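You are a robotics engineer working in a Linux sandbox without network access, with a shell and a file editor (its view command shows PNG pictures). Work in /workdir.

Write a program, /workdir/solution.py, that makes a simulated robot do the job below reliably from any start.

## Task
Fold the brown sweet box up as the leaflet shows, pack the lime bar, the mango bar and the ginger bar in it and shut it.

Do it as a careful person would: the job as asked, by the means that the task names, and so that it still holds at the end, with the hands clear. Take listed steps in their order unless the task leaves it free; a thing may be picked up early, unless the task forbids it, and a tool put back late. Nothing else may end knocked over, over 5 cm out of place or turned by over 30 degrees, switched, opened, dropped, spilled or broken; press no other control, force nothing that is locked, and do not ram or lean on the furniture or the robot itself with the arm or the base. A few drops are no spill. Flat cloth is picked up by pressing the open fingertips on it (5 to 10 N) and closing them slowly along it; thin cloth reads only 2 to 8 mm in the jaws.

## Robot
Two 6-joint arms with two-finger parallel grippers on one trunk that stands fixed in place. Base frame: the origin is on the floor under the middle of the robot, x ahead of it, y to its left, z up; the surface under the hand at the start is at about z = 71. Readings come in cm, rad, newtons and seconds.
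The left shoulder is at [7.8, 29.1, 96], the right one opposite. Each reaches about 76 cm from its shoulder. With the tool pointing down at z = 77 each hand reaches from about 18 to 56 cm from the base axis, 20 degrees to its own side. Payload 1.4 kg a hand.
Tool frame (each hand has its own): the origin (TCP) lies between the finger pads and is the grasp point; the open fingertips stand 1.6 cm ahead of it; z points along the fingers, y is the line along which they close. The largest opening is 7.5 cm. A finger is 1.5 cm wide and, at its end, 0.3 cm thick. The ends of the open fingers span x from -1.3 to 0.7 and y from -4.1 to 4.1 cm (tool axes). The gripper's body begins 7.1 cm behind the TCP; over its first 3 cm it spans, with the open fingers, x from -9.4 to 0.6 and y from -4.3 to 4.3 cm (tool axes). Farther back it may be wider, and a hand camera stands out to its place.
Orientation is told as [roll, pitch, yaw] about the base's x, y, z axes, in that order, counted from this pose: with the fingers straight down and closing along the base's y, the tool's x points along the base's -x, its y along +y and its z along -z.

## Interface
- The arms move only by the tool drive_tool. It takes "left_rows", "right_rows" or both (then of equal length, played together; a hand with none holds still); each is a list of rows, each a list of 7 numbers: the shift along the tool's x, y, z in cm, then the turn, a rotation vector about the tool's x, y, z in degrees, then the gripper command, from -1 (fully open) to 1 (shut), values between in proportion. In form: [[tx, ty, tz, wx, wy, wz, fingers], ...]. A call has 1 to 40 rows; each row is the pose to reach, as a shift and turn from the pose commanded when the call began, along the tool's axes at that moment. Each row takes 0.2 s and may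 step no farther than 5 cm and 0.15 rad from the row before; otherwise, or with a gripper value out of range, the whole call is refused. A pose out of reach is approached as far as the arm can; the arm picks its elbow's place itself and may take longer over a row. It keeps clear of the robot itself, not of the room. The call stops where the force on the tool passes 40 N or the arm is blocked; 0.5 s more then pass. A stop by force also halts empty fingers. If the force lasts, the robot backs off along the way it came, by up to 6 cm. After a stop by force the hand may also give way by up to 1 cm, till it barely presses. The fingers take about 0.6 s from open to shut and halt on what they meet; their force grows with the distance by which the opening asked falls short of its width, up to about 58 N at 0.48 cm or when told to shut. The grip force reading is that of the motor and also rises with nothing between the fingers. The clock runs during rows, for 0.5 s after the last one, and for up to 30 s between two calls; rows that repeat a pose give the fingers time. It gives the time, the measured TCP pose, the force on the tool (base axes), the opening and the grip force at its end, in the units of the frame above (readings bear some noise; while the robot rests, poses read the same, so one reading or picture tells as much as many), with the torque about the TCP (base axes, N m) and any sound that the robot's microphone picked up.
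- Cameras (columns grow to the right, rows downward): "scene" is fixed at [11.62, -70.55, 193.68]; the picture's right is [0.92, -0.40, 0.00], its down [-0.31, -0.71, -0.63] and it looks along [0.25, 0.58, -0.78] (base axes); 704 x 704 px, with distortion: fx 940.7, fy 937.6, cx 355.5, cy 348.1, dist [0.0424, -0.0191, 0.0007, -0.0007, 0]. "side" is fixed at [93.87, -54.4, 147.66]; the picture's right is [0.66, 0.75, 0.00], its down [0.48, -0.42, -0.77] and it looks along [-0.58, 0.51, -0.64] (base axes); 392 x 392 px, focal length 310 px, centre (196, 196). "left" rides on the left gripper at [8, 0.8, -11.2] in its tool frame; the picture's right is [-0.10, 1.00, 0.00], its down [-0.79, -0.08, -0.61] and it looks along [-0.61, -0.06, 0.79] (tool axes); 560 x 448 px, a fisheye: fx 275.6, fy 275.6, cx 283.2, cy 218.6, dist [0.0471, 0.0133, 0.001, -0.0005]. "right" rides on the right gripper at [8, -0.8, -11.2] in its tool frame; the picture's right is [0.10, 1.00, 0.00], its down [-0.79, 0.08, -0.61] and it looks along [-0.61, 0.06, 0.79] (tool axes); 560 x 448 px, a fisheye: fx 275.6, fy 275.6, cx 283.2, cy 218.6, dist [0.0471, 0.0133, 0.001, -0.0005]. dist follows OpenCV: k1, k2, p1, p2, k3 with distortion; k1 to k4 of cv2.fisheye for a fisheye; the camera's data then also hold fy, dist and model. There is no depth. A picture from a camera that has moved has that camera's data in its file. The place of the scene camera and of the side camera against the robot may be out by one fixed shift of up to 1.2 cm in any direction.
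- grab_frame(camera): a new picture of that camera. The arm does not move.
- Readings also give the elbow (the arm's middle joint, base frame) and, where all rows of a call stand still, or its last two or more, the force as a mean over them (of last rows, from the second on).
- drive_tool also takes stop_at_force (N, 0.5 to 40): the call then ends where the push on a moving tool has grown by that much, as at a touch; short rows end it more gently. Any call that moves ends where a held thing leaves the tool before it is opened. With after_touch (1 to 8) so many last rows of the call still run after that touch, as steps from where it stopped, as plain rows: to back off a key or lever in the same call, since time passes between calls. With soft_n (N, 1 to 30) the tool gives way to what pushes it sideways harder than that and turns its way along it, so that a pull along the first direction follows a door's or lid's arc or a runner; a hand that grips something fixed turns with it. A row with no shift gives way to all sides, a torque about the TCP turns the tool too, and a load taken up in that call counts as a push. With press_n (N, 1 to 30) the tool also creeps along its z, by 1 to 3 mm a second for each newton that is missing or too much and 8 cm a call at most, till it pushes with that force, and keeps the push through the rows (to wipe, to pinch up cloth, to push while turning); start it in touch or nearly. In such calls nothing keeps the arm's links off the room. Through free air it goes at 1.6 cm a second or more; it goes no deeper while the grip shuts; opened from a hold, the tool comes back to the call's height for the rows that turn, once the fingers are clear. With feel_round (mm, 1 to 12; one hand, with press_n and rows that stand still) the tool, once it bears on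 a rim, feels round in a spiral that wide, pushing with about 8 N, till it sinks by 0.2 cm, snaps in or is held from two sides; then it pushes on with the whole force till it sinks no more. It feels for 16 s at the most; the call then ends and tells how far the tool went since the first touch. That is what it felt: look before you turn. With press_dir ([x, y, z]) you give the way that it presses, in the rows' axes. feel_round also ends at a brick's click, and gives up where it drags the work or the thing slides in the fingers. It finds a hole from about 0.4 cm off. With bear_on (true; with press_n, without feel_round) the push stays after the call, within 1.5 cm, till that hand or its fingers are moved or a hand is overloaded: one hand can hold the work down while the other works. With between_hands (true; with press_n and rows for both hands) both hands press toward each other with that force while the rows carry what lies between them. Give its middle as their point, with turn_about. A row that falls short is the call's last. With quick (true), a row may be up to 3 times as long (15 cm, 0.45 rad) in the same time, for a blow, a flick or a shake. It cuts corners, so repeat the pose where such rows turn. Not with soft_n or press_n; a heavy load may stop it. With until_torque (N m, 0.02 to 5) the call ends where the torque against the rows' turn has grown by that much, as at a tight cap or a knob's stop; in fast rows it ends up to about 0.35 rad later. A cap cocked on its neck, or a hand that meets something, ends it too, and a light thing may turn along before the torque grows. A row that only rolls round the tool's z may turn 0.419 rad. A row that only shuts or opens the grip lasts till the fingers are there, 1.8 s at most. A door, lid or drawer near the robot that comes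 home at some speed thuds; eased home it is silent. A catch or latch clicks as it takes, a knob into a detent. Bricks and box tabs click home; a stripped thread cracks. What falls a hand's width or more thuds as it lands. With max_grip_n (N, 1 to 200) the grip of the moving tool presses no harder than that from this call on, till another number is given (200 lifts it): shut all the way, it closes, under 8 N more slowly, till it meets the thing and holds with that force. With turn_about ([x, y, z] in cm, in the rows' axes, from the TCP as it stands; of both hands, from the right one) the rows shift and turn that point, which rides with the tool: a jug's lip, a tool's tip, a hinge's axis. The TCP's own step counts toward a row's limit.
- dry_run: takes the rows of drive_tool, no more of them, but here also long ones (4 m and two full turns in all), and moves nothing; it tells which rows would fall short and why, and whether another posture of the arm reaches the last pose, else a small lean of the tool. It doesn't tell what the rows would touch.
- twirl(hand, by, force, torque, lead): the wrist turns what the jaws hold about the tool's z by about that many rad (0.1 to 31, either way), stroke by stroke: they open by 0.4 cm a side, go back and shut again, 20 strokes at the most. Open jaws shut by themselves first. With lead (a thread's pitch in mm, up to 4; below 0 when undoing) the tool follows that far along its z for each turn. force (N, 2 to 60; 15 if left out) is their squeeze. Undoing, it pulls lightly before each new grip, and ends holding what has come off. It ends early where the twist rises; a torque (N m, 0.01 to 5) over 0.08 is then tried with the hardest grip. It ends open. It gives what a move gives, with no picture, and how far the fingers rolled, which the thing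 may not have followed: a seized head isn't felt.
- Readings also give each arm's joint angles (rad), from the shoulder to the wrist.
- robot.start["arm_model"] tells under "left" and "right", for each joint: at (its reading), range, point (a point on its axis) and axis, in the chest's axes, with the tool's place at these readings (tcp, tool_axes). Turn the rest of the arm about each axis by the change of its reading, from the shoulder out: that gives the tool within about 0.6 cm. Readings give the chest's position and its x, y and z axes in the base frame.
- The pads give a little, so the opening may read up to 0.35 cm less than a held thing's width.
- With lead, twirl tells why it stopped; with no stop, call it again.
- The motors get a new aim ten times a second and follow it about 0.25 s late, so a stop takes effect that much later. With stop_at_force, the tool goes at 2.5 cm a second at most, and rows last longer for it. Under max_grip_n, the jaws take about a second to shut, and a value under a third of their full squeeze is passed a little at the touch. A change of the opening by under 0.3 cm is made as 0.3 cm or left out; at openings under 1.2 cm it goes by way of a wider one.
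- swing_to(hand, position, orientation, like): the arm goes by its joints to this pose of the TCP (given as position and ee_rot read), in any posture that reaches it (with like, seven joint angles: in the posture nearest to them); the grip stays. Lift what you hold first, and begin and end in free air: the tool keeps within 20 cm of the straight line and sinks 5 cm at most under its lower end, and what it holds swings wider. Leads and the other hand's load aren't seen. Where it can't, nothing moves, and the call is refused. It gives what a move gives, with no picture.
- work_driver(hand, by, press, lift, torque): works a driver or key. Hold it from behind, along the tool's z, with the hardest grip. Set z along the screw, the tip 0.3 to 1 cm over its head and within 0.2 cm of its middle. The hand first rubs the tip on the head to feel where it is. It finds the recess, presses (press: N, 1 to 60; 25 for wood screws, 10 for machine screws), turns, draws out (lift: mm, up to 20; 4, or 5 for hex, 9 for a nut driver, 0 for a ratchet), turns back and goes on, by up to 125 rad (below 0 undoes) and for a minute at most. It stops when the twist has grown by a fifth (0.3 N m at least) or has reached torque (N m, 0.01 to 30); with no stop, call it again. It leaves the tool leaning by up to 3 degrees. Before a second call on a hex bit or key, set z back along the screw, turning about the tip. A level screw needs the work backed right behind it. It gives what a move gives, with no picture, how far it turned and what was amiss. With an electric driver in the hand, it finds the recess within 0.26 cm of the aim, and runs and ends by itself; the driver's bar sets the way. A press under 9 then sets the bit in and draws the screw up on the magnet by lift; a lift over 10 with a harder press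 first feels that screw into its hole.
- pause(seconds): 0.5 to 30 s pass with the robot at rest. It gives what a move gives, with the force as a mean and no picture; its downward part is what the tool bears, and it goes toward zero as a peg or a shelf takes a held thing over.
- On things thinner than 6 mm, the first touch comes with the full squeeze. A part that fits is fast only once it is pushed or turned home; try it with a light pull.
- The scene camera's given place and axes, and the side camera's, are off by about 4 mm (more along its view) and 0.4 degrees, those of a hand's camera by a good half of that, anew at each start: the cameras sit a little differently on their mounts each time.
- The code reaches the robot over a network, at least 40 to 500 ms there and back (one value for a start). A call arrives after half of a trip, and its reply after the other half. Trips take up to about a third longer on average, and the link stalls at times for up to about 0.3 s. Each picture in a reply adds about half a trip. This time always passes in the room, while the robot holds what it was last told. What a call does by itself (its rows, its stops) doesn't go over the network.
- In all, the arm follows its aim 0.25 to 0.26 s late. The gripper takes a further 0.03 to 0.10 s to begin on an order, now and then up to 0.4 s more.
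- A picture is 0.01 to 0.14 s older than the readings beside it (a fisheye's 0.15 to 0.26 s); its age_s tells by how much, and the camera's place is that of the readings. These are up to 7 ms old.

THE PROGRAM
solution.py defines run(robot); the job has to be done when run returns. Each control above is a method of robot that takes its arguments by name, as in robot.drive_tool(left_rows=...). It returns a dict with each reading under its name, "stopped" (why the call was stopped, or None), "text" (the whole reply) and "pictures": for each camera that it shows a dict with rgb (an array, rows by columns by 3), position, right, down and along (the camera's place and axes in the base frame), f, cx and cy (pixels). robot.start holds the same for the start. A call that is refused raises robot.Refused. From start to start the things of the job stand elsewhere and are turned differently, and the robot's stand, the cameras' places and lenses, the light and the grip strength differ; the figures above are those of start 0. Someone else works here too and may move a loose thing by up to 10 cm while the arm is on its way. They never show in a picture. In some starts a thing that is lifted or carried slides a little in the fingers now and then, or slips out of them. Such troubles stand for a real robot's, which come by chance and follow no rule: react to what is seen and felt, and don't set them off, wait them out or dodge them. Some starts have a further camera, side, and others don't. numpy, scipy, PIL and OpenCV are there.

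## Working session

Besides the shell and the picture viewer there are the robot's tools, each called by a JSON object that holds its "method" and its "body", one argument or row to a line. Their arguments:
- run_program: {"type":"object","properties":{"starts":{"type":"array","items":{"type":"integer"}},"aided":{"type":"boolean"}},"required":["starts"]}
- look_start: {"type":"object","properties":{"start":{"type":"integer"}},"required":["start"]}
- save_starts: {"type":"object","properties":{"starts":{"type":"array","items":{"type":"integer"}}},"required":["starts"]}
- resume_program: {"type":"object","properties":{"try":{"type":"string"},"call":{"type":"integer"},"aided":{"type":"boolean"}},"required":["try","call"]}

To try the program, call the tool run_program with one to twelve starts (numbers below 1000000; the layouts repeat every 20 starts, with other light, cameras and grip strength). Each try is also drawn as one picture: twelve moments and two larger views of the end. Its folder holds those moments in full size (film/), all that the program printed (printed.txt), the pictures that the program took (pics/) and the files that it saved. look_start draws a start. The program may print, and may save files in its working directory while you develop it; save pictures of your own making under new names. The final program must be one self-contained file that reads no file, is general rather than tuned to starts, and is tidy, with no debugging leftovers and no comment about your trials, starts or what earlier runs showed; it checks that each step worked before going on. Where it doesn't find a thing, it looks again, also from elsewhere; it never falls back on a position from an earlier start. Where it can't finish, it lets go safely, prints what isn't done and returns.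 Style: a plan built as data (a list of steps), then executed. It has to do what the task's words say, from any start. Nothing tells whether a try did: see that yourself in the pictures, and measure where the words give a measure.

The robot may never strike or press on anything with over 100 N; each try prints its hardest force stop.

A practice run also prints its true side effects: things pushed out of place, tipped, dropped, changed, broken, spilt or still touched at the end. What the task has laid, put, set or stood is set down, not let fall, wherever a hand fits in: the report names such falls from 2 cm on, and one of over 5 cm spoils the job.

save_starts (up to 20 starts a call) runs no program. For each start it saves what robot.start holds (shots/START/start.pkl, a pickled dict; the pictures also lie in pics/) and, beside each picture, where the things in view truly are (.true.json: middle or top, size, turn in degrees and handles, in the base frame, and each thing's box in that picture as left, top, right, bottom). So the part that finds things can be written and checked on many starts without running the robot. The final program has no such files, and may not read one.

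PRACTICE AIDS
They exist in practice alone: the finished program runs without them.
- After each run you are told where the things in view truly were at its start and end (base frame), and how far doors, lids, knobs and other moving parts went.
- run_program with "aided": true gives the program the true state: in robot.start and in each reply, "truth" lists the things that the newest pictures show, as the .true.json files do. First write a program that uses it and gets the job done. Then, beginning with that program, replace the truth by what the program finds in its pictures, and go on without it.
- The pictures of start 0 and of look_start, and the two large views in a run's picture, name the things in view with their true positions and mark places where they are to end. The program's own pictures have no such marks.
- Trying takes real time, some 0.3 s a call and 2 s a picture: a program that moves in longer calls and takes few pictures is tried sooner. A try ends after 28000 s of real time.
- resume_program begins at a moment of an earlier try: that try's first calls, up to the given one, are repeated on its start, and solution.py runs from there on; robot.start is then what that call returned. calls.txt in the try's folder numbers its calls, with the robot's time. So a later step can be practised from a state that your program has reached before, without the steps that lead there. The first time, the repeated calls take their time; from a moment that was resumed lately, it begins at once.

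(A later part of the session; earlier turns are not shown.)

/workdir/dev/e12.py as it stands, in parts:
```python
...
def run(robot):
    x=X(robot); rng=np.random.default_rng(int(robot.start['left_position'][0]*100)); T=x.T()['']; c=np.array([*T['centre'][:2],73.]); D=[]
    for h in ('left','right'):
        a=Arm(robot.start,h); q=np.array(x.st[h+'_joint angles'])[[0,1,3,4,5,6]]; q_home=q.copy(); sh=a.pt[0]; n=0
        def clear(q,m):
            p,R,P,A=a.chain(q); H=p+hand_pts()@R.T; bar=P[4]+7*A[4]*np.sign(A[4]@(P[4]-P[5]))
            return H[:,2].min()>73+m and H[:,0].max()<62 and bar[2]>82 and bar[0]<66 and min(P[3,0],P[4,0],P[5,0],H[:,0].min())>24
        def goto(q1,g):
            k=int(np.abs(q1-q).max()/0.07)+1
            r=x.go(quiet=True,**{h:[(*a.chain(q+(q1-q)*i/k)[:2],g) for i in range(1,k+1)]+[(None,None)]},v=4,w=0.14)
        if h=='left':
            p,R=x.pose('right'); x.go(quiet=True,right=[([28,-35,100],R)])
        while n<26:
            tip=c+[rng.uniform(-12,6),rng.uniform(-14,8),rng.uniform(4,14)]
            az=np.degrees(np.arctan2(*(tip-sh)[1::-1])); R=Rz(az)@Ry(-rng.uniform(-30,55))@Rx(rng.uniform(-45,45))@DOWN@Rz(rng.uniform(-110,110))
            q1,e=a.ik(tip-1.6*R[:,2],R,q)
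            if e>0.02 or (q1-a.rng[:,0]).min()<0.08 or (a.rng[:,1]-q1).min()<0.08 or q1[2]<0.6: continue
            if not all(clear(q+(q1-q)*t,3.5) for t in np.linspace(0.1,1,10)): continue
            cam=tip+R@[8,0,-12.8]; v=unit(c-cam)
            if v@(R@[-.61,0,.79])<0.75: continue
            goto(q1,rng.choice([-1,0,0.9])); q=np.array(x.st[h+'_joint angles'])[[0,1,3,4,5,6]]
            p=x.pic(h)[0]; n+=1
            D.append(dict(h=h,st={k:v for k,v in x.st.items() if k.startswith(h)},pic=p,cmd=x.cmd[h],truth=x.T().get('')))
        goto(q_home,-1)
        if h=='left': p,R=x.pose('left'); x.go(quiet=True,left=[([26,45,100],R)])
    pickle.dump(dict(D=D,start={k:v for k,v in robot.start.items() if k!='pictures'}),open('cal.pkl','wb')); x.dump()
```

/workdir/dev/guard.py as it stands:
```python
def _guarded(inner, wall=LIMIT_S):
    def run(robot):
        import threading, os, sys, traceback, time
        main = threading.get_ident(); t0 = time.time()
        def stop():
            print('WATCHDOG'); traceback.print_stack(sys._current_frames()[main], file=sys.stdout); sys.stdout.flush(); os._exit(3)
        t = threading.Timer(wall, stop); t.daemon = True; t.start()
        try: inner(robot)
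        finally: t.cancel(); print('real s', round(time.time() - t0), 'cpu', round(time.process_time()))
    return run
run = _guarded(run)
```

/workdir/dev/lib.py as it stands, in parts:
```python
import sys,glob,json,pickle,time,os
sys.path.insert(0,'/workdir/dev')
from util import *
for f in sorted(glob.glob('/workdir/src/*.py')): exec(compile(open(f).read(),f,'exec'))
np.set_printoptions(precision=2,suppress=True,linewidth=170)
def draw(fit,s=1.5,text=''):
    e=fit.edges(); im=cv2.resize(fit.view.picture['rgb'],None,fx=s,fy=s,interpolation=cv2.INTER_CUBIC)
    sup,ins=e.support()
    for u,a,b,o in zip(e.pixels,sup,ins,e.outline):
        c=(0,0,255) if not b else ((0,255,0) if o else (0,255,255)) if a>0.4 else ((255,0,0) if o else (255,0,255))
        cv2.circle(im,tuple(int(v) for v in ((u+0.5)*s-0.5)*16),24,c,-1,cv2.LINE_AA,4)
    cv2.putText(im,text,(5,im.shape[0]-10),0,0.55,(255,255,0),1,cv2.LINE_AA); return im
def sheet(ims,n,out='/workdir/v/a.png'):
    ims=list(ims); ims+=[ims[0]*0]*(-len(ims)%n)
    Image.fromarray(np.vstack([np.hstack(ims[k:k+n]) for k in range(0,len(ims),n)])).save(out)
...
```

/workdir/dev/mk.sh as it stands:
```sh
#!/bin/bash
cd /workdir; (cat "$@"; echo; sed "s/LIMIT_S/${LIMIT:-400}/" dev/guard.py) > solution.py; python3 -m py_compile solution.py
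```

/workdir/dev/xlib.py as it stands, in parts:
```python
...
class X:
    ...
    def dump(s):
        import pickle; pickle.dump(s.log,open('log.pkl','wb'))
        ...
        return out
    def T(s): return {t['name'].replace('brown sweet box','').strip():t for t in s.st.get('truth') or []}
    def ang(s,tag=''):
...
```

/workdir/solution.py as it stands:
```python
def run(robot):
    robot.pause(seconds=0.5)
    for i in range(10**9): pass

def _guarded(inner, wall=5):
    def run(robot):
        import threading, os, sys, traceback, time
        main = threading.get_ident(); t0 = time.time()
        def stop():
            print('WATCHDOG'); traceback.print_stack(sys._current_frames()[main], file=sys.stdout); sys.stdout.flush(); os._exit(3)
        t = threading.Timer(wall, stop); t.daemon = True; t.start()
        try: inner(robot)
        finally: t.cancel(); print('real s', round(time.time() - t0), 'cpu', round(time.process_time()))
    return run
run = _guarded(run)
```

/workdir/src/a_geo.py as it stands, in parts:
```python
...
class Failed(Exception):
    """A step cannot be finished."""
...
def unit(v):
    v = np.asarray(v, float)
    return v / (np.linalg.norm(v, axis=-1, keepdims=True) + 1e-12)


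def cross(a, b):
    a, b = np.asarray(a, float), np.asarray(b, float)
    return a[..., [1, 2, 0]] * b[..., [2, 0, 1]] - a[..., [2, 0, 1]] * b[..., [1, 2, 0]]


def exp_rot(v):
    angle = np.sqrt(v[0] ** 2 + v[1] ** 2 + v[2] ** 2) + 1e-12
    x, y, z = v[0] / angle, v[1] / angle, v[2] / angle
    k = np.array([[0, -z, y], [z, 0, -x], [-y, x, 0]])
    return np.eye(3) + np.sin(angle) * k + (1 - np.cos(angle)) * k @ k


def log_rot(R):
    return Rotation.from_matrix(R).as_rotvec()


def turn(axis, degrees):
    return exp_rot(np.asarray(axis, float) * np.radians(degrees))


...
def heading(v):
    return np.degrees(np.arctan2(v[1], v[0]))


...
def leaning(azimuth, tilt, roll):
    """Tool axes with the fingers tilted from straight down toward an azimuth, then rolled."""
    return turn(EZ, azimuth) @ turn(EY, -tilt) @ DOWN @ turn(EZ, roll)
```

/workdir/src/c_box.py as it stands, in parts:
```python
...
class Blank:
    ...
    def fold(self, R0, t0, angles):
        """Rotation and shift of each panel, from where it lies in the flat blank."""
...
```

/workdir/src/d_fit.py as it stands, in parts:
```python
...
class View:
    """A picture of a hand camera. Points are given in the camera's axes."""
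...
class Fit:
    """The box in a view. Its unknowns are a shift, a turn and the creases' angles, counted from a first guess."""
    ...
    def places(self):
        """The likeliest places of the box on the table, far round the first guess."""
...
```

```bash
cd /workdir
cat > src/b_arm.py <<'E'


# ---------------------------------------------------------------- the arms

TIP = 1.6
OPEN = 7.5
JOINTS = [0, 1, 3, 4, 5, 6]
STIFFNESS = np.array([80, 80, 80, 10, 10, 10.0])
LINK_MASSES = np.array([1.47, 0.98, 0.47, 0.4, 0.7])


class Way:
    """A pose of the fingertips, with the opening and the force that they shall exert at a point."""

    def __init__(self, tip, R, gap, force=(0, 0, 0), at=None, straight=True):
        self.tip, self.R, self.gap = np.asarray(tip, float), R, gap
        self.force, self.straight = np.asarray(force, float), straight
        self.at = self.tip if at is None else np.asarray(at, float)

    def moved(self, shift=(0, 0, 0), gap=None, force=None):
        return Way(self.tip + shift, self.R, self.gap if gap is None else gap,
                   self.force if force is None else force, self.at + shift)

    def wrench(self):
        return np.r_[self.force, cross(self.at - self.tip, self.force)]


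class Arm:
    """Kinematics of one arm. Its errors are 6 joint offsets, 6 for the camera's mount and 4 for flexing joints."""

    SPREAD = np.r_[0.015, 0.02, 0.02, 0.04, 0.04, 0.04, [0.2] * 3, [0.003] * 3, 0.0007, 0.0007, 0.003, 0.003]

    def __init__(self, start, name):
        model, chest = start['arm_model'][name], np.array(start['chest axes']).T
        self.name = name
        self.zero, self.range = np.array(model['at'])[JOINTS], np.array(model['range'])[JOINTS]
        self.points = np.array(model['point'])[JOINTS] @ chest.T + start['chest position']
        self.axes = unit(np.array(model['axis'])[JOINTS] @ chest.T)
        tcp, self.R0 = self.pose_in(start)
        self.tip0 = tcp + TIP * self.R0[:, 2]
        camera = start['pictures'][name]
        u, _, v = np.linalg.svd(np.column_stack([camera['right'], camera['down'], camera['along']]))
        self.mount = self.R0.T @ u @ v, self.R0.T @ (camera['position'] - self.tip0)
        self.errors = np.r_[np.zeros(12), 0.001, 0.001, 0.008, 0.008]
        self.load = np.zeros(6)
        self.read(start)
        self.command, self.aim, self.gap = self.q.copy(), self.q.copy(), OPEN
        self.trim, self.drift = np.zeros(6), np.zeros(6)

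    def pose_in(self, reply):
        R = Rotation.from_euler('xyz', reply[self.name + '_ee_rot']).as_matrix() @ DOWN
        return np.array(reply[self.name + '_position'], float), R

    def read(self, reply):
        if self.name + '_position' in reply:
            tcp, R = self.pose_in(reply)
            self.q = self.solve(tcp + TIP * R[:, 2], R, np.array(reply[self.name + '_joint angles'])[JOINTS], 1)[0]
            self.opening = reply[self.name + '_finger_gap']

    def chain(self, q):
        """The fingertips' place, the tool's axes, and a point and the axis of each joint."""
        R, t, points, axes = np.eye(3), np.zeros(3), [], []
        for point, axis, angle in zip(self.points, self.axes, q - self.zero):
            points.append(R @ point + t)
            axes.append(R @ axis)
            Q = exp_rot(axis * angle)
            R, t = R @ Q, t + R @ (point - Q @ point)
        return R @ self.tip0 + t, R @ self.R0, np.array(points), np.array(axes)

    def jacobian(self, q):
        tip, _, points, axes = self.chain(q)
        return np.vstack([cross(axes, tip - points).T, axes.T])

    def solve(self, tip, R, q, slack=0.0):
        """Joint angles for a pose, near the given ones, and by how much they miss it."""
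        for _ in range(40):
            here, axes_here, points, axes = self.chain(q)
            miss = np.r_[tip - here, 20 * log_rot(R @ axes_here.T)]
            if np.abs(miss).max() < 0.003:
                break
            J = np.vstack([cross(axes, here - points).T, 20 * axes.T])
            step = np.linalg.solve(J.T @ J + 0.3 * np.eye(6), J.T @ miss)
            step *= min(1, 0.4 / (np.abs(step).max() + 1e-9))
            q = np.clip(q + step, self.range[:, 0] - slack, self.range[:, 1] + slack)
        return q, np.linalg.norm(miss)

    def weight(self, q):
        """The torques of the links' weight."""
        tip, R, points, axes = self.chain(q)
        middles = np.vstack([(points[1:5] + points[2:]) / 2, points[5] + 0.27 * (tip - points[5]) - 1.5 * R[:, 0]])
        moments = cross(middles[None] - points[:, None], -0.0981 * EZ) * LINK_MASSES[:, None]
        carried = np.arange(1, 6)[None] >= np.arange(6)[:, None]
        return ((moments * carried[..., None]).sum(1) * axes).sum(1)

    def offset(self, q, load, errors=None):
        """What the joints truly stand beyond their readings."""
        errors = self.errors if errors is None else errors
        return errors[:6] + np.r_[0, errors[12:], 0] * (self.weight(q) - load)

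    def pose(self, errors=None):
        """Where the fingertips truly are, and the tool's true axes."""
        return self.chain(self.q + self.offset(self.q, self.load, errors))[:2]

    def camera(self, errors):
        tip, R = self.pose(errors)
        return R @ exp_rot(errors[9:12]) @ self.mount[0], tip + R @ (self.mount[1] + errors[6:9])

    def plan(self, way, seed):
        """For a way: the true joint angles, the readings to expect, the torques to exert, and the miss."""
        true, miss = self.solve(way.tip, way.R, seed, 0.15)
        load = 0.01 * self.jacobian(true).T @ way.wrench()
        return true, true - self.offset(true, load), load, miss

    def margin(self, ways):
        """How far the joints stay from their stops along these ways; below 0 where they are out of reach."""
        least = np.inf
        q = self.seed(ways[0].tip)
        for way in ways:
            q, aim, load, miss = self.plan(way, q)
            command = aim + load / STIFFNESS
            room = np.minimum(command - self.range[:, 0], self.range[:, 1] - command)
            least = min(least, room.min() - miss, (command[2] - 0.55) / 2, self.chain(q)[2][3:, 0].min() / 40 - 0.45)
        return least

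    def seed(self, tip):
        """Joint angles with the tool straight down and the arm heading for a point."""
        swing = np.radians(heading(tip - self.points[0])) * self.axes[0, 2]
        return np.array([swing, 0.5, 1.45, 1.2, np.pi / 2, 0])
E
cat > src/e_world.py <<'E'


# ---------------------------------------------------------------- what is known of the box and the arms

class World:
    """A Kalman filter over the box's place (x, y, z, yaw), its creases and the errors of both arms."""

    CREASES = slice(4, 18)
    ERRORS = {'left': slice(18, 34), 'right': slice(34, 50)}

    def __init__(self, arms):
        self.arms = arms
        self.x = np.r_[46, 14, 72.5, 0, np.zeros(14), arms['left'].errors, arms['right'].errors]
        self.P = np.diag(np.r_[10, 10, 1, 0.5, [0.004] * 14, Arm.SPREAD, Arm.SPREAD] ** 2)
        self.placed = False

    @property
    def origin(self):
        return self.x[:3]

    @property
    def yaw(self):
        return np.degrees(self.x[3])

    @property
    def axes(self):
        return turn(EZ, self.yaw)

    def at(self, x, y, z):
        return self.origin + self.axes @ (x, y, z)

    def local(self, point):
        return (point - self.origin) @ self.axes

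    def angle(self, panel):
        return np.degrees(self.x[3 + BLANK.index[panel]])

    def doubt(self, panel):
        k = 3 + BLANK.index[panel]
        return np.degrees(np.sqrt(self.P[k, k]))

    def panels(self):
        return BLANK.fold(self.axes, self.origin, np.r_[0, np.degrees(self.x[self.CREASES])])

    def reset(self, k, value, spread):
        self.x[k] = value
        self.P[k, :] = self.P[:, k] = 0
        self.P[k, k] = spread ** 2

    def expect(self, panel, angle, spread):
        self.reset(3 + BLANK.index[panel], np.radians(angle), np.radians(spread))

    def stir(self, shift=0.3, yaw=1.5, creases=1.5):
        """Allows for what a touch may have done to the box."""
        folded = np.abs(self.x[self.CREASES]) > 0.1
        spread = np.r_[shift, shift, 0.01, np.radians(yaw), np.radians(np.where(folded, creases, 0.1))]
        self.P[:18, :18] += np.diag(spread ** 2)

    def seen_from(self, hand, x):
        """The box's axes, origin and creases in the axes of a hand's camera."""
        R, t = self.arms[hand].camera(x[self.ERRORS[hand]])
        return R.T @ exp_rot(EZ * x[3]), R.T @ (x[:3] - t), np.r_[0, np.degrees(x[self.CREASES])]

    @staticmethod
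    def between(a, b):
        return np.r_[(b[1] - a[1]) @ a[0], log_rot(a[0].T @ b[0]), np.radians(b[2] - a[2])[1:]]

    def linear(self, hand, x):
        """What a camera should see, how that depends on the state, and what no state explains."""
        seen, H = self.seen_from(hand, x), np.zeros((20, len(x)))
        H[6:, self.CREASES] = np.eye(14)
        for k in np.r_[0:4, self.ERRORS[hand]]:
            H[:, k] = self.between(seen, self.seen_from(hand, x + 1e-5 * (np.arange(len(x)) == k))) / 1e-5
        tips = (np.array([0, 0, 14.0]) - seen[1]) @ seen[0]
        lever = np.eye(20)
        lever[:3, 3:6] = cross(tips, np.eye(3)).T
        noise = lever @ np.diag(np.r_[[0.06] * 3, [0.003] * 3, [0.008] * 14] ** 2) @ lever.T
        return seen, H, noise

    def fit(self, hand, view):
        """Finds the box in a view, near where it should be or else far round there."""
        seen, H, noise = self.linear(hand, self.x)
        best = Fit(view, *seen, H @ self.P @ H.T + 4 * noise).solve() if self.placed else None
        if best is not None and best.share > 0.72:
            return best, False
        P = self.P.copy()
        P[:4, :] = P[:, :4] = 0
        P[:4, :4] = np.diag(np.array([0.8, 0.8, 1.0 if not self.placed else 0.15, 0.05]) ** 2)
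        spread = H @ P @ H.T + 9 * noise
        guess = Fit(view, *seen, spread)
        fits = [Fit(view, *guess.state(np.r_[x, np.zeros(14)]), spread).solve() for x in guess.places()]
        found = max(fits, key=lambda fit: fit.merit)
        return (found, True) if best is None or found.merit > best.merit + 4 else (best, False)

    def update(self, hand, picture):
        """Learns from a picture. Tells whether the box was seen in it."""
        fit, moved = self.fit(hand, View(picture))
        if fit.share < 0.62 or fit.seen < (50 if moved else 25):
            return False
        if moved:
            for k, spread in ((0, 10), (1, 10), (3, 0.5)):
                self.reset(k, self.x[k], spread)
        x, prior = self.x.copy(), np.linalg.inv(self.P)
        for _ in range(4 if moved else 2):
            seen, H, noise = self.linear(hand, x)
            information = np.linalg.solve(np.eye(20) + fit.information @ noise, fit.information)
            P = np.linalg.inv(prior + H.T @ information @ H)
            x = x + P @ (H.T @ information @ self.between(seen, fit.state()) + prior @ (self.x - x))
        self.x, self.P, self.placed = x, (P + P.T) / 2, True
        for name, arm in self.arms.items():
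            arm.errors = x[self.ERRORS[name]].copy()
        return True
E
cat > src/f_rig.py <<'E'


# ---------------------------------------------------------------- moving and looking

class Rig:
    """Moves the hands in true coordinates and keeps the filter up to date."""

    def __init__(self, robot):
        self.robot = robot
        self.arms = {hand: Arm(robot.start, hand) for hand in HANDS}
        self.world = World(self.arms)
        self.heard = ''

    def take(self, reply):
        for arm in self.arms.values():
            arm.read(reply)
        return reply

    def wait(self, seconds):
        self.take(self.robot.pause(seconds=seconds))

    def picture(self, hand):
        return self.take(self.robot.grab_frame(camera=hand))['pictures'][hand]

    def here(self, hand):
        arm = self.arms[hand]
        return Way(*arm.pose(), arm.gap)

    def track(self, arm, ways, speed, spin):
        """The joint commands, openings, expected readings and loads, row by row."""
        true, rows = arm.aim + arm.offset(arm.aim, arm.load), []
        last = (arm.command, arm.gap, arm.aim, arm.load)
        for way in ways:
            tip, R = arm.chain(true)[:2]
            count = int(np.linalg.norm(way.tip - tip) / 3) + 1 if way.straight else 1
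            spun, gap, load = log_rot(way.R @ R.T), last[1], last[3]
            for s in np.arange(1, count + 1) / count:
                part = Way(tip + s * (way.tip - tip), exp_rot(s * spun) @ R, 0, way.force)
                part.at = part.tip + way.at - way.tip
                true, aim, wanted, miss = arm.plan(part, true if way.straight else arm.seed(way.tip))
                if miss > 0.5:
                    raise Failed(f'the {arm.name} hand cannot reach {np.round(part.tip)}')
                wanted = load + s * (wanted - load)
                goal = (aim + wanted / STIFFNESS + arm.trim, gap + s * (way.gap - gap), aim, wanted)
                rows += self.between(arm, last, goal, speed, spin)
                last = goal
        return rows

    @staticmethod
    def between(arm, a, b, speed, spin):
        poses = [arm.chain(a[0] + s * (b[0] - a[0]))[:2] for s in np.linspace(0, 1, 7)]
        steps = [max(np.linalg.norm(p[0] - o[0]) / speed, np.linalg.norm(log_rot(p[1] @ o[1].T)) / spin)
                 for o, p in zip(poses, poses[1:])]
        count = int(6 * max(steps)) + 1
        return [tuple(u + (v - u) * s for u, v in zip(a, b)) for s in np.arange(1, count + 1) / count]

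    def move(self, hand, ways, speed=3.0, spin=0.12, rest=1, **options):
        """Takes a hand along the ways. Tells whether it got through them."""
        arm = self.arms[hand]
        rows = self.track(arm, ways, speed, spin)
        rows += rows[-1:] * rest
        for first in range(0, len(rows), 40):
            tip0, R0 = arm.chain(arm.command)[:2]
            sent = []
            for command, gap, _, _ in rows[first:first + 40]:
                tip, R = arm.chain(command)[:2]
                shift = (tip - TIP * R[:, 2] - tip0 + TIP * R0[:, 2]) @ R0
                grip = np.clip(1 - 2 * gap / OPEN, -1, 1)
                sent.append([float(v) for v in (*shift, *np.degrees(log_rot(R0.T @ R)), grip)])
            reply = self.take(self.robot.drive_tool(**{hand + '_rows': sent}, **options))
            self.heard += reply['text']
            arm.command, arm.gap, arm.aim, arm.load = rows[first:first + 40][-1]
            if reply['stopped'] or any('out of reach' in key for key in reply):
                arm.command, arm.aim, arm.load, arm.trim = arm.q.copy(), arm.q.copy(), np.zeros(6), np.zeros(6)
                return False
        return True

    def look(self, hand):
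        return self.world.update(hand, self.picture(hand))
E
cat > dev/harness.py <<'E'


# ================= dev harness
import pickle, base64, time, zlib
np.set_printoptions(precision=2, suppress=True, linewidth=170)
class Proxy:
    def __init__(s, robot, n0):
        s.r, s.n, s.log, s.start, s.Refused, s.truth = robot, n0, [], robot.start, robot.Refused, robot.start.get('truth')
    def __getattr__(s, name):
        f = getattr(s.r, name)
        def call(**k):
            r = f(**k); s.n += 1; s.t = r.get('time_s')
            if r.get('truth'): s.truth = r['truth']
            s.log.append((s.n, name, k, {a: b for a, b in r.items() if a not in ('pictures', 'text')}))
            odd = [f'{a}={str(r[a])[:90]}' for a in r if not a.startswith(('left_', 'right_', 'chest')) and a not in ('stopped', 'text', 'time_s', 'truth', 'pictures') and 'allow' not in a and 'stop' not in a]
            if r.get('stopped') or odd: print(f'   #{s.n}', r.get('stopped') or '', *odd)
            return r
        return call
def short(n): return ''.join(w[0] for w in n.split()) if ' ' in n else n
def truth_of(rig): return {t['name'].replace('brown sweet box', '').strip(): t for t in rig.robot.truth or []}
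LOOKS = []
_update = World.update
def _upd(self, hand, picture):
    rig = RIG[0]; rob = rig.robot
    LOOKS.append((rob.n, hand, pickle.dumps(self), rob.truth))
    _fit = World.fit; got = []
    def fit(s, h, v): got.append(_fit(s, h, v)); return got[-1]
    World.fit = fit
    try: ok = _update(self, hand, picture)
    finally: World.fit = _fit
    f, moved = got[-1]; T = truth_of(rig); b = T.get(''); out = []
    for n in BLANK.names[1:]:
        a, t = self.angle(n), T.get(n, {}).get('now')
        if abs(a) > 2 or (t and abs(t) > 2):
            if VERBOSE or self.doubt(n) > 3 or (t is not None and abs(t - a) > 2.5) or abs(a - LAST.get(n, 0)) > 3:
                out.append(f"{short(n)} {a:.0f}" + (f"~{self.doubt(n):.0f}" if self.doubt(n) > 2 else '') + (f"/{t:.0f}" if t is not None else ''))
        LAST[n] = a
    e = '' if not b else f" err({self.x[0]-b['centre'][0]:.1f} {self.x[1]-b['centre'][1]:.1f} {self.x[2]-b['centre'][2]:.1f} {self.yaw-b['yaw']:.0f} t{b.get('tilt')})"
    print(f"  #{rob.n} {hand[0]} {'' if ok else 'NOT SEEN '}{'WIDE ' if moved else ''}{f.share:.2f}/{f.seen:.0f} box {self.x[0]:.1f} {self.x[1]:.1f} {self.yaw:.0f}{e}", *out)
    return ok
World.update = _upd
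RIG, LAST, VERBOSE, SNAPS = [None], {}, False, {}
def snap(rig, name):
    rob = rig.robot; rig.robot = None; rig.heard = ''
    SNAPS[rob.n] = (name, pickle.dumps(rig.__dict__)); rig.robot = rob
    print(f'== {name} @{rob.n} t={getattr(rob, "t", 0) if "t" in rob.__dict__ else 0}')
def begin(robot):
    if STATE:
        n, blob = STATE; rig = Rig.__new__(Rig); rig.__dict__.update(Loader(io.BytesIO(zlib.decompress(base64.b64decode(blob)))).load()); rig.robot = Proxy(robot, n)
    else: rig = Rig(Proxy(robot, 0))
    RIG[0] = rig; return rig
import io, sys, types
class Loader(pickle.Unpickler):
    def find_class(s, m, n): return globals()[n] if n in ('Arm', 'World', 'Way', 'Rig') else super().find_class(m, n)
_m = types.ModuleType('boxdev'); sys.modules['boxdev'] = _m
for _c in (Arm, World, Way, Rig): _c.__module__ = 'boxdev'; setattr(_m, _c.__name__, _c)
def finish():
    pickle.dump(dict(log=RIG[0].robot.log, looks=LOOKS, snaps=SNAPS, moves=MOVES), open('dev.pkl', 'wb'))
MOVES = []
_move = Rig.move
def _mv(self, hand, ways, *a, **k):
    arm = self.arms[hand]; q0, c0 = arm.q.copy(), arm.command.copy(); r = _move(self, hand, ways, *a, **k)
    MOVES.append(dict(n=self.robot.n, hand=hand, q0=q0, c0=c0, q=arm.q.copy(), c=arm.command.copy(), aim=arm.aim.copy(), load=arm.load.copy(), g=arm.weight(arm.q), ok=r)); return r
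Rig.move = _mv
def where(rig, hand, tag=''):
    tip, R = rig.arms[hand].pose(); w = rig.world; a = rig.arms[hand]
    print(f'    {tag} {hand[0]} tip', w.local(tip), 'z', R[:, 2] @ w.axes, 'dq', np.degrees(a.q - a.aim).round(1), 'gap', a.opening)
def run(robot):
    rig = begin(robot)
    try: main(rig)
    finally: finish()
E
cat > dev/mk.py <<'E'
#!/usr/bin/env python3
"""mk.py exp.py [RUN CALL] ; env LIMIT"""
import sys,glob,pickle,base64,zlib,os,py_compile
os.chdir('/workdir')
s=''.join(open(f).read() for f in sorted(glob.glob('src/*.py')))
state=None
if len(sys.argv)>2:
    d=pickle.load(open(glob.glob(f'runs/{sys.argv[2]}*/dev.pkl')[0],'rb')); n=int(sys.argv[3]); name,blob=d['snaps'][n]
    state=(n,base64.b64encode(zlib.compress(blob)).decode(),); s+=f'\nFROM={name!r}\n'
else: s+='\nFROM=None\n'
s+=f'STATE={state!r}\n'+open('dev/harness.py').read()+open(sys.argv[1]).read()+'\n'+open('dev/guard.py').read().replace('LIMIT_S',os.environ.get('LIMIT','600'))
open('solution.py','w').write(s); py_compile.compile('solution.py',doraise=True)
E
chmod +x dev/mk.py
cat > dev/x1.py <<'E'
def main(rig):
    w=rig.world; rng=np.random.default_rng(1)
    w.update('left',rig.robot.start['pictures']['left'])
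    h='left'
    for k in range(8):
        tip=w.at(rng.uniform(-8,0),rng.uniform(-6,6),rng.uniform(4,10))
        R=leaning(heading(tip-(6,30,0)),rng.uniform(-10,30),rng.uniform(-80,80))
        rig.move(h,[Way(tip,R,5,straight=False)]); rig.look(h); where(rig,h)
        for j in range(2):
            rig.move(h,[Way(tip+rng.uniform(-1,1,3),R,5)],speed=1); where(rig,h)
    for tilt,az in ((0,0),(35,0),(-30,0),(35,90)):
        tip=w.at(-4,0,0.15); R=leaning(w.yaw+az,tilt,-az+ (90 if az==0 else 0))
        rig.move(h,[Way(tip+(0,0,4),R,0)]); rig.look(h)
        rig.move(h,[Way(tip+(0,0,1),R,0),Way(tip-(0,0,0.3),R,0)],speed=0.7); where(rig,h,'touch')
        for N in (5,10,15,20,10):
            rig.move(h,[Way(tip,R,0,(0,0,-N))],speed=1); where(rig,h,f'N{N}'); r=rig.robot.log[-1][3]; print('      F',r['left_wrist_force'],r['left_torque'])
            if N==20: rig.look(h)
        rig.move(h,[Way(tip,R,0),Way(tip+(0,0,4),R,0)],speed=1)
E
dev/mk.py dev/x1.py
```

```text
(no output)
```

{"method": "run_program", "body": {
  "starts": [1,7],
  "aided": true
}}

```text
start 1: the program crashed; ended at 87 s after 62 calls; force stops 0; side effects: sweets is still touched; picture: runs/024_start1/film.png
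truly, at the start (base frame, cm): brown sweet box middle [48.5, 18.4, 73.1], turned -6.0 degrees; lime bar middle [40.9, -11.4, 74.7], turned -91.0 degrees; brown sweet box inside top [48.5, 18.5, 73.3], turned -6.0 degrees; mango bar middle [48.9, -11.4, 74.7], turned -91.0 degrees; ginger bar middle [56.9, -11.5, 74.7], turned -91.0 degrees; brown sweet box left side middle [38.0, 19.6, 73.1], turned to -0.0 degrees (shut 90.0, open 0.0); brown sweet box left front ear middle [36.9, 9.9, 73.1], turned to -0.0 degrees (shut 90.0, open 0.0); brown sweet box left back ear middle [39.1, 29.0, 73.1], turned to 0.0 degrees (shut 90.0, open 0.0); sweets board middle [48.9, -11.4, 73.4], turned -91.0 degrees; brown sweet box front wall middle [47.4, 8.9, 73.1], turned to -0.0 degrees (shut 90.0, open 0.0); brown sweet box wall top middle [47.1, 6.2, 73.1], turned to -0.0 degrees (shut 90.0, open 0.0); brown sweet box back wall middle [49.5, 27.8, 73.1], turned to -0.0 degrees (shut 90.0, open 0.0); brown sweet box inner wall middle [46.8, 3.6, 73.1], turned to 0.0 degrees (shut 90.0, open 0.0); brown sweet box left lid wing middle [41.2, 38.2, 73.1], turned to 0.0 degrees (shut 90.0, open 0.0); brown sweet box right side middle [58.9, 17.2, 73.1], turned to -0.0 degrees (shut 90.0, open 0.0); brown sweet box lid middle [50.6, 36.8, 73.1], turned to 0.0 degrees (shut 90.0, open 0.0)
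truly, at the end (base frame, cm): brown sweet box middle [49.0, 18.4, 73.1], turned -6.0 degrees; lime bar middle [40.9, -11.4, 74.7], turned -91.0 degrees; brown sweet box inside top [49.0, 18.6, 73.3], turned -6.0 degrees; mango bar middle [48.9, -11.4, 74.7], turned -91.0 degrees; ginger bar middle [56.9, -11.5, 74.7], turned -91.0 degrees; brown sweet box left side middle [38.5, 19.5, 73.2], turned to 0.0 degrees (shut 90.0, open 0.0); brown sweet box front wall middle [48.0, 8.9, 73.2], turned to 0.0 degrees (shut 90.0, open 0.0); brown sweet box back wall middle [50.0, 27.9, 73.1], turned to -0.0 degrees (shut 90.0, open 0.0); brown sweet box left front ear middle [37.5, 9.8, 73.2], turned to 0.0 degrees (shut 90.0, open 0.0); brown sweet box wall top middle [47.7, 6.2, 73.2], turned to -0.0 degrees (shut 90.0, open 0.0); brown sweet box left back ear middle [39.5, 28.9, 73.2], turned to 0.0 degrees (shut 90.0, open 0.0); brown sweet box right side middle [59.4, 17.3, 73.2], turned to 0.0 degrees (shut 90.0, open 0.0); brown sweet box inner wall middle [47.4, 3.6, 73.2], turned to -0.0 degrees (shut 90.0, open 0.0); brown sweet box right front ear middle [58.4, 7.6, 73.2], turned to 0.0 degrees (shut 90.0, open 0.0); brown sweet box right back ear middle [60.4, 26.7, 73.2], turned to 0.0 degrees (shut 90.0, open 0.0); brown sweet box lid middle [50.9, 36.8, 73.2], turned to 0.0 degrees (shut 90.0, open 0.0)
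truly, parts that move: brown sweet box left side turns from 90 (shut) to 0 (open) degrees: -0 at the start, -0 to -0 on the way, 0 at the end; brown sweet box left front ear turns from 90 (shut) to 0 (open) degrees: -0 at the start, -0 to -0 on the way, 0 at the end; brown sweet box left back ear turns from 90 (shut) to 0 (open) degrees: 0 at the start, 0 to 0 on the way, 0 at the end; brown sweet box front wall turns from 90 (shut) to 0 (open) degrees: -0 at the start, -0 to -0 on the way, 0 at the end; brown sweet box wall top turns from 90 (shut) to 0 (open) degrees: -0 at the start, -0 to -0 on the way, -0 at the end; brown sweet box back wall turns from 90 (shut) to 0 (open) degrees: -0 at the start, -0 to -0 on the way, -0 at the end; brown sweet box inner wall turns from 90 (shut) to 0 (open) degrees: 0 at the start, 0 to 0 on the way, -0 at the end; brown sweet box left lid wing turns from 90 (shut) to 0 (open) degrees: 0 at the start, 0 to 0 on the way, 0 at the end
 #53  left hand out of reach, approached as far as the arm can=row 10 (row 10: joint 4 at its end (1 is at the shoulder); short by 0.4 cm and 0.035 rad)
   #54  taken=
  #54 l WIDE 0.92/74 box 47.4 17.9 -6 err(-1.5 -0.5 -0.1 -0 t0)
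   #55  left hand out of reach, approached as far as the arm can=row 2 (row 2: joint 4 at its end (1 is at the shoulder); short by 0.5 cm and 0.035 rad)
    touch l tip [-3.36 -0.54  1.88] z [-0.41 -0.01 -0.91] dq [0. 0. 0. 0. 0. 0.] gap 0.0
    N5 l tip [-3.84 -0.57  0.15] z [-0.44 -0.01 -0.9 ] dq [ 0.1 -2.8  3.5 -4.9 -0.1  0.6] gap 0.0
      F [-11.7, 4.1, 6.8] [-0.39, -0.9, -0.02]
    N10 l tip [-3.7  -0.57  0.15] z [-0.44 -0.01 -0.9 ] dq [ 0.1 -2.5  3.  -4.7 -0.1  0.7] gap 0.0
      F [-4.2, 0.0, 11.8] [-0.2, -0.68, 0.04]
    N15 l tip [-3.76 -0.54  0.15] z [-0.44 -0.01 -0.9 ] dq [ 0.1 -2.8  3.5 -4.8 -0.2 -0.9] gap 0.0
      F [-2.4, -0.7, 13.4] [0.09, 0.02, 0.02]
    N20 l tip [-3.73 -0.68  0.08] z [-0.44 -0.01 -0.9 ] dq [ 0.3 -2.8  3.5 -4.9 -0.1 -1.1] gap 0.0
      F [-1.9, 0.7, 17.3] [0.06, 0.13, 0.02]
   #60  taken=
  #60 l 0.90/69 box 47.3 17.8 -7 err(-1.8 -0.5 0.1 -1 t0)
    N10 l tip [-3.86 -0.48  0.15] z [-0.45 -0.01 -0.9 ] dq [ 0.1 -3.4  4.5 -4.9 -0.2 -1.2] gap 0.0
      F [-3.1, 0.0, 7.6] [-0.04, -0.02, -0.02]
   #62  left hand out of reach, approached as far as the arm can=row 5 (row 5: joint 4 at its end (1 is at the shoulder); short by 0.9 cm and 0.017 rad)
real s 109 cpu 4
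Traceback (most recent call last):
  File "solution.py", line 824, in run
    try: inner(robot)
         ~~~~~^^^^^^^
  File "solution.py", line 796, in run
    try: main(rig)
         ~~~~^^^^^
  File "solution.py", line 810, in main
    rig.move(h,[Way(tip+(0,0,4),R,0)]); rig.look(h)
    ~~~~~~~~^^^^^^^^^^^^^^^^^^^^^^^^^^
  File "solution.py", line 788, in _mv
    arm = self.arms[hand]; q0, c0 = arm.q.copy(), arm.command.copy(); r = _move(self, hand, ways, *a, **k)
                                                                          ~~~~~^^^^^^^^^^^^^^^^^^^^^^^^^^^
  File "solution.py", line 704, in move
    rows = self.track(arm, ways, speed, spin)
  File "solution.py", line 686, in track
    raise Failed(f'the {arm.name} hand cannot reach {np.round(part.tip)}')
<run_path>.Failed: the left hand cannot reach [43. 18. 77.]

start 7: the program crashed; ended at 71 s after 52 calls; force stops 0; side effects: none; picture: runs/024_start7/film.png
truly, at the start (base frame, cm): brown sweet box middle [48.1, 16.3, 73.1], turned 14.0 degrees; lime bar middle [42.0, -10.5, 74.7], turned -92.0 degrees; brown sweet box inside top [48.0, 16.4, 73.3], turned 14.0 degrees; mango bar middle [50.0, -10.8, 74.7], turned -92.0 degrees; ginger bar middle [58.0, -11.1, 74.7], turned -92.0 degrees; brown sweet box left side middle [37.9, 13.7, 73.1], turned to -0.0 degrees (shut 90.0, open 0.0); brown sweet box left front ear middle [40.2, 4.3, 73.1], turned to -0.0 degrees (shut 90.0, open 0.0); brown sweet box left back ear middle [35.6, 22.9, 73.1], turned to 0.0 degrees (shut 90.0, open 0.0); brown sweet box front wall middle [50.4, 7.0, 73.1], turned to -0.0 degrees (shut 90.0, open 0.0); brown sweet box back wall middle [45.8, 25.5, 73.1], turned to -0.0 degrees (shut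 90.0, open 0.0); brown sweet box wall top middle [51.0, 4.4, 73.1], turned to -0.0 degrees (shut 90.0, open 0.0); brown sweet box left lid wing middle [34.3, 32.2, 73.1], turned to 0.0 degrees (shut 90.0, open 0.0); brown sweet box inner wall middle [51.7, 1.8, 73.1], turned to 0.0 degrees (shut 90.0, open 0.0); sweets board middle [50.0, -10.8, 73.4], turned -92.0 degrees; brown sweet box lid middle [43.6, 34.2, 73.1], turned to 0.0 degrees (shut 90.0, open 0.0); brown sweet box right side middle [58.3, 18.8, 73.1], turned to -0.0 degrees (shut 90.0, open 0.0)
truly, at the end (base frame, cm): brown sweet box middle [48.1, 16.3, 73.2], turned 14.0 degrees; lime bar middle [42.0, -10.5, 74.7], turned -92.0 degrees; brown sweet box inside top [48.1, 16.4, 73.3], turned 14.0 degrees; mango bar middle [50.0, -10.8, 74.7], turned -92.0 degrees; ginger bar middle [58.0, -11.1, 74.7], turned -92.0 degrees; brown sweet box left side middle [37.9, 13.7, 73.2], turned to 0.0 degrees (shut 90.0, open 0.0); brown sweet box back wall middle [45.8, 25.5, 73.2], turned to -0.0 degrees (shut 90.0, open 0.0); brown sweet box left back ear middle [35.7, 22.9, 73.2], turned to 0.0 degrees (shut 90.0, open 0.0); brown sweet box front wall middle [50.5, 7.0, 73.2], turned to 0.0 degrees (shut 90.0, open 0.0); brown sweet box left front ear middle [40.3, 4.3, 73.2], turned to -0.0 degrees (shut 90.0, open 0.0); brown sweet box wall top middle [51.1, 4.4, 73.2], turned to -0.0 degrees (shut 90.0, open 0.0); brown sweet box right side middle [58.3, 18.8, 73.2], turned to 0.0 degrees (shut 90.0, open 0.0); brown sweet box inner wall middle [51.8, 1.9, 73.2], turned to -0.0 degrees (shut 90.0, open 0.0); brown sweet box right back ear middle [56.0, 28.0, 73.2], turned to 0.0 degrees (shut 90.0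, open 0.0); brown sweet box right front ear middle [60.7, 9.4, 73.2], turned to 0.0 degrees (shut 90.0, open 0.0); brown sweet box lid middle [43.7, 34.2, 73.1], turned to -0.0 degrees (shut 90.0, open 0.0)
truly, parts that move: brown sweet box left side turns from 90 (shut) to 0 (open) degrees: -0 at the start, -0 to -0 on the way, 0 at the end; brown sweet box left front ear turns from 90 (shut) to 0 (open) degrees: -0 at the start, -0 to -0 on the way, -0 at the end; brown sweet box left back ear turns from 90 (shut) to 0 (open) degrees: 0 at the start, 0 to 0 on the way, 0 at the end; brown sweet box front wall turns from 90 (shut) to 0 (open) degrees: -0 at the start, -0 to -0 on the way, 0 at the end; brown sweet box back wall turns from 90 (shut) to 0 (open) degrees: -0 at the start, -0 to -0 on the way, -0 at the end; brown sweet box wall top turns from 90 (shut) to 0 (open) degrees: -0 at the start, -0 to -0 on the way, -0 at the end; brown sweet box left lid wing turns from 90 (shut) to 0 (open) degrees: 0 at the start, 0 to 0 on the way, 0 at the end; brown sweet box inner wall turns from 90 (shut) to 0 (open) degrees: 0 at the start, 0 to 0 on the way, -0 at the end
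.16] z [ 0. -0. -1.] dq [ 0.   0.1 -0.2 -0.1 -0.2  0.2] gap 0.0
      F [1.9, -1.2, 14.5] [0.1, 0.04, 0.01]
    N20 l tip [-3.92 -0.16  0.15] z [ 0. -0. -1.] dq [ 0.1  0.  -0.1 -0.2 -0.1  0.2] gap 0.0
      F [2.6, -0.6, 20.4] [0.14, 0.08, -0.01]
   #40  taken=
  #40 l 0.88/79 box 47.6 16.8 15 err(-0.5 0.5 0.1 1 t0)
    N10 l tip [-3.97 -0.14  0.15] z [ 0.01 -0.   -1.  ] dq [ 0.2 -0.   0.1 -0.5  0.2  0.3] gap 0.0
      F [0.3, -0.5, 11.4] [0.05, -0.01, -0.05]
   #44  taken=
  #44 l 0.89/77 box 47.6 16.7 15 err(-0.5 0.4 0.1 1 t0)
    touch l tip [-3.84 -0.08  0.22] z [ 0.58 -0.   -0.81] dq [ 0.1 -0.7  0.   0.1  0.3  0. ] gap 0.0
    N5 l tip [-3.81 -0.18  0.2 ] z [ 0.58 -0.   -0.82] dq [ 0.   0.  -0.4  0.1  0.1  0. ] gap 0.0
      F [0.4, -0.2, 4.4] [0.03, -0.03, 0.03]
    N10 l tip [-3.81 -0.27  0.21] z [ 0.58 -0.01 -0.81] dq [ 0.1 -0.  -0.2 -0.4  0.1  0.1] gap 0.0
      F [0.6, -0.1, 11.0] [0.0, -0.07, -0.04]
    N15 l tip [-3.8  -0.25  0.2 ] z [ 0.58 -0.01 -0.82] dq [ 0.1 -0.  -0.2 -0.3  0.   0. ] gap 0.0
      F [1.2, 0.2, 14.9] [0.0, -0.06, -0.01]
    N20 l tip [-3.91 -0.13  0.11] z [ 0.58 -0.   -0.82] dq [ 0.1  0.  -0.1 -0.3  0.1  0.1] gap 0.0
      F [0.6, 0.3, 19.5] [0.12, -0.07, 0.01]
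   #50  taken=
  #50 l 0.92/64 box 47.6 16.7 15 err(-0.5 0.4 0.2 1 t0)
    N10 l tip [-3.78 -0.19  0.22] z [ 0.58 -0.01 -0.82] dq [-0.1 -0.1 -0.2 -0.2 -0.2  0.1] gap 0.0
      F [1.0, 0.2, 9.6] [0.12, -0.13, 0.05]
real s 88 cpu 3
Traceback (most recent call last):
  File "solution.py", line 824, in run
    try: inner(robot)
         ~~~~~^^^^^^^
  File "solution.py", line 796, in run
    try: main(rig)
         ~~~~^^^^^
  File "solution.py", line 810, in main
    rig.move(h,[Way(tip+(0,0,4),R,0)]); rig.look(h)
    ~~~~~~~~^^^^^^^^^^^^^^^^^^^^^^^^^^
  File "solution.py", line 788, in _mv
    arm = self.arms[hand]; q0, c0 = arm.q.copy(), arm.command.copy(); r = _move(self, hand, ways, *a, **k)
                                                                          ~~~~~^^^^^^^^^^^^^^^^^^^^^^^^^^^
  File "solution.py", line 704, in move
    rows = self.track(arm, ways, speed, spin)
  File "solution.py", line 686, in track
    raise Failed(f'the {arm.name} hand cannot reach {np.round(part.tip)}')
<run_path>.Failed: the left hand cannot reach [44. 16. 77.]
```

```bash
cd /workdir; python3 - <<'E'
import pickle,glob,numpy as np
np.set_printoptions(precision=2,suppress=True,linewidth=170)
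for f in sorted(glob.glob('runs/024*/dev.pkl')):
    d=pickle.load(open(f,'rb')); M=[m for m in d['moves'][:24]]
    print(f)
    E=np.degrees([m['q']-m['c'] for m in M]); D=np.degrees([m['c']-m['q0'] for m in M]); G=np.array([m['g'] for m in M])
    for j in range(6):
        big=np.abs(D[:,j])>1.0
        A=np.c_[np.ones(big.sum()),np.sign(D[big,j])]; c=np.linalg.lstsq(A,E[big,j],rcond=None)[0]
        print(j,c,'res',np.std(E[big,j]-A@c).round(2),'all',np.std(E[:,j]).round(2),' '.join(f'{a:.1f}:{b:.2f}' for a,b in sorted(zip(D[:,j],E[:,j]))[::2]))
E
grep -n "^  #" runs/024_start1/printed.txt | head -14; grep -n "^  #" runs/024_start7/printed.txt | head -12;  grep -m1 -A1 taken runs/024_start7/calls.txt; tail -3 runs/024_start7/calls.txt | cut -c1-150
```

```text
runs/024_start1/dev.pkl
0 [-0.02 -0.07] res 0.15 all 0.15 -15.0:0.10 -4.2:0.10 -3.1:0.17 -1.4:0.28 -1.2:0.00 -1.0:0.18 -0.0:0.10 0.6:-0.08 0.7:-0.04 1.6:-0.36 2.7:-0.05 4.6:-0.10
1 [-0.07 -0.44] res 0.2 all 0.45 -28.6:0.31 -16.2:0.35 -1.5:0.31 -1.2:0.46 -0.3:0.25 -0.2:0.27 -0.0:-0.12 0.8:-0.25 1.1:-0.32 1.6:-0.13 2.6:-0.96 17.7:-0.62
2 [ 0.24 -0.28] res 0.26 all 0.36 -53.0:0.69 -31.4:0.81 -2.4:0.94 -1.8:0.38 -1.5:-0.00 -0.4:-0.06 -0.3:0.51 0.4:0.25 1.8:0.16 5.6:0.04 14.6:0.04 37.5:-0.19
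3 [-0.06 -0.17] res 0.28 all 0.33 -71.3:0.30 -23.8:0.05 -4.1:-0.01 -3.8:0.64 -1.6:0.12 -1.3:0.08 0.3:-0.50 0.6:-0.25 1.5:0.22 1.7:-0.52 2.5:-0.30 47.0:-0.51
4 [-0.03 -0.08] res 0.08 all 0.18 -2.5:0.04 -1.4:-0.06 -0.6:0.19 -0.5:0.19 -0.3:0.25 -0.0:-0.04 0.2:-0.18 0.4:-0.09 0.5:-0.21 1.1:-0.15 1.1:-0.00 1.5:-0.19
5 [-0.05 -0.09] res 0.16 all 0.16 -46.4:-0.07 -14.5:0.04 -3.0:0.01 -1.4:0.29 -1.3:0.04 -0.4:0.00 0.3:-0.08 0.6:-0.08 1.2:-0.22 1.8:-0.09 2.6:0.04 46.9:-0.06
runs/024_start7/dev.pkl
0 [ 0.01 -0.08] res 0.06 all 0.11 -22.2:0.05 -6.1:-0.03 -3.3:0.23 -1.6:0.11 -1.3:0.15 -0.8:0.21 -0.1:0.04 0.6:-0.14 1.0:-0.07 2.0:-0.01 2.6:-0.09 5.2:-0.10
1 [-0.01 -0.44] res 0.13 all 0.39 -30.4:0.38 -17.1:0.31 -1.4:0.47 -0.9:0.21 -0.2:0.32 -0.0:-0.01 0.2:-0.26 0.7:-0.28 1.1:-0.67 1.2:-0.37 4.8:-0.30 22.7:-0.42
2 [ 0.19 -0.32] res 0.16 all 0.34 -60.8:0.46 -26.9:0.63 -2.4:0.77 -1.9:0.43 -1.6:0.23 -0.2:0.00 0.2:0.09 1.0:-0.38 2.5:0.07 4.3:0.10 16.3:-0.28 37.2:-0.28
3 [-0.1  -0.24] res 0.18 all 0.29 -67.8:0.13 -28.9:0.13 -4.5:0.24 -3.4:-0.17 -1.9:-0.01 -1.2:0.47 0.3:-0.10 0.4:-0.39 1.6:-0.38 1.7:-0.49 2.5:-0.51 49.9:-0.26
4 [-0.02 -0.15] res 0.1 all 0.18 -4.1:0.10 -1.9:-0.01 -0.9:0.16 -0.6:0.07 -0.2:0.21 -0.0:0.06 0.1:-0.02 0.3:-0.10 0.4:0.17 0.8:-0.16 1.2:-0.14 1.5:-0.34
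5 [-0.01 -0.12] res 0.12 all 0.15 -46.6:0.09 -14.6:-0.12 -5.7:0.12 -3.0:0.26 -1.2:-0.00 -1.0:0.29 -0.1:0.14 0.4:-0.02 0.8:0.05 0.9:0.01 2.2:-0.04 47.1:-0.08
1:  #0 l WIDE 0.95/173 box 47.0 17.6 -8 err(-1.5 -0.8 -0.6 -2 t0)
3:  #2 l 0.95/149 box 46.8 17.7 -6 err(-1.7 -0.7 -0.3 -0 t0)
8:  #6 l 0.95/149 box 46.6 17.7 -7 err(-1.9 -0.7 -0.2 -1 t0)
13:  #10 l 0.96/197 box 46.5 17.8 -7 err(-2.0 -0.6 0.0 -1 t0)
18:  #14 l 0.96/175 box 46.5 17.8 -7 err(-2.0 -0.6 -0.1 -1 t0)
23:  #18 l 0.95/165 box 46.5 17.8 -7 err(-2.0 -0.6 -0.1 -1 t0)
28:  #22 l 0.96/205 box 46.5 17.8 -7 err(-2.0 -0.6 -0.1 -1 t0)
33:  #26 l 0.95/159 box 46.5 17.8 -7 err(-2.0 -0.6 -0.1 -1 t0)
38:  #30 l 0.95/169 box 46.5 17.8 -7 err(-2.0 -0.6 -0.1 -1 t0)
43:  #34 l 0.95/114 box 46.5 17.8 -7 err(-2.0 -0.6 -0.1 -1 t0)
54:  #40 l 0.93/85 box 46.5 17.8 -7 err(-2.0 -0.6 -0.2 -1 t0)
58:  #44 l 0.74/76 box 46.5 17.8 -6 err(-2.0 -0.6 0.0 -0 t0)
69:  #50 l 0.92/62 box 46.5 17.8 -7 err(-2.4 -0.6 -0.0 -1 t0)
74:  #54 l WIDE 0.92/74 box 47.4 17.9 -6 err(-1.5 -0.5 -0.1 -0 t0)
1:  #0 l WIDE 0.92/150 box 48.5 16.0 12 err(0.4 -0.3 -0.4 -2 t0)
3:  #2 l 0.91/140 box 48.0 16.9 15 err(-0.1 0.6 0.1 1 t0)
8:  #6 l 0.92/131 box 47.7 16.8 15 err(-0.4 0.5 0.2 1 t0)
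13:  #10 l 0.94/146 box 47.7 16.8 15 err(-0.4 0.5 0.2 1 t0)
18:  #14 l 0.93/162 box 47.7 16.8 15 err(-0.4 0.5 0.2 1 t0)
23:  #18 l 0.95/142 box 47.7 16.8 15 err(-0.4 0.5 0.2 1 t0)
28:  #22 l 0.94/135 box 47.7 16.7 15 err(-0.4 0.4 0.2 1 t0)
33:  #26 l 0.94/163 box 47.6 16.7 15 err(-0.5 0.4 0.2 1 t0)
38:  #30 l 0.94/164 box 47.6 16.7 15 err(-0.5 0.4 0.2 1 t0)
43:  #34 l 0.92/100 box 47.6 16.7 15 err(-0.5 0.4 0.1 1 t0)
54:  #40 l 0.88/79 box 47.6 16.8 15 err(-0.5 0.5 0.1 1 t0)
58:  #44 l 0.89/77 box 47.6 16.7 15 err(-0.5 0.4 0.1 1 t0)
50 66.0 s grab_frame
51 68.2 s drive_tool
52 71.4 s drive_tool
```

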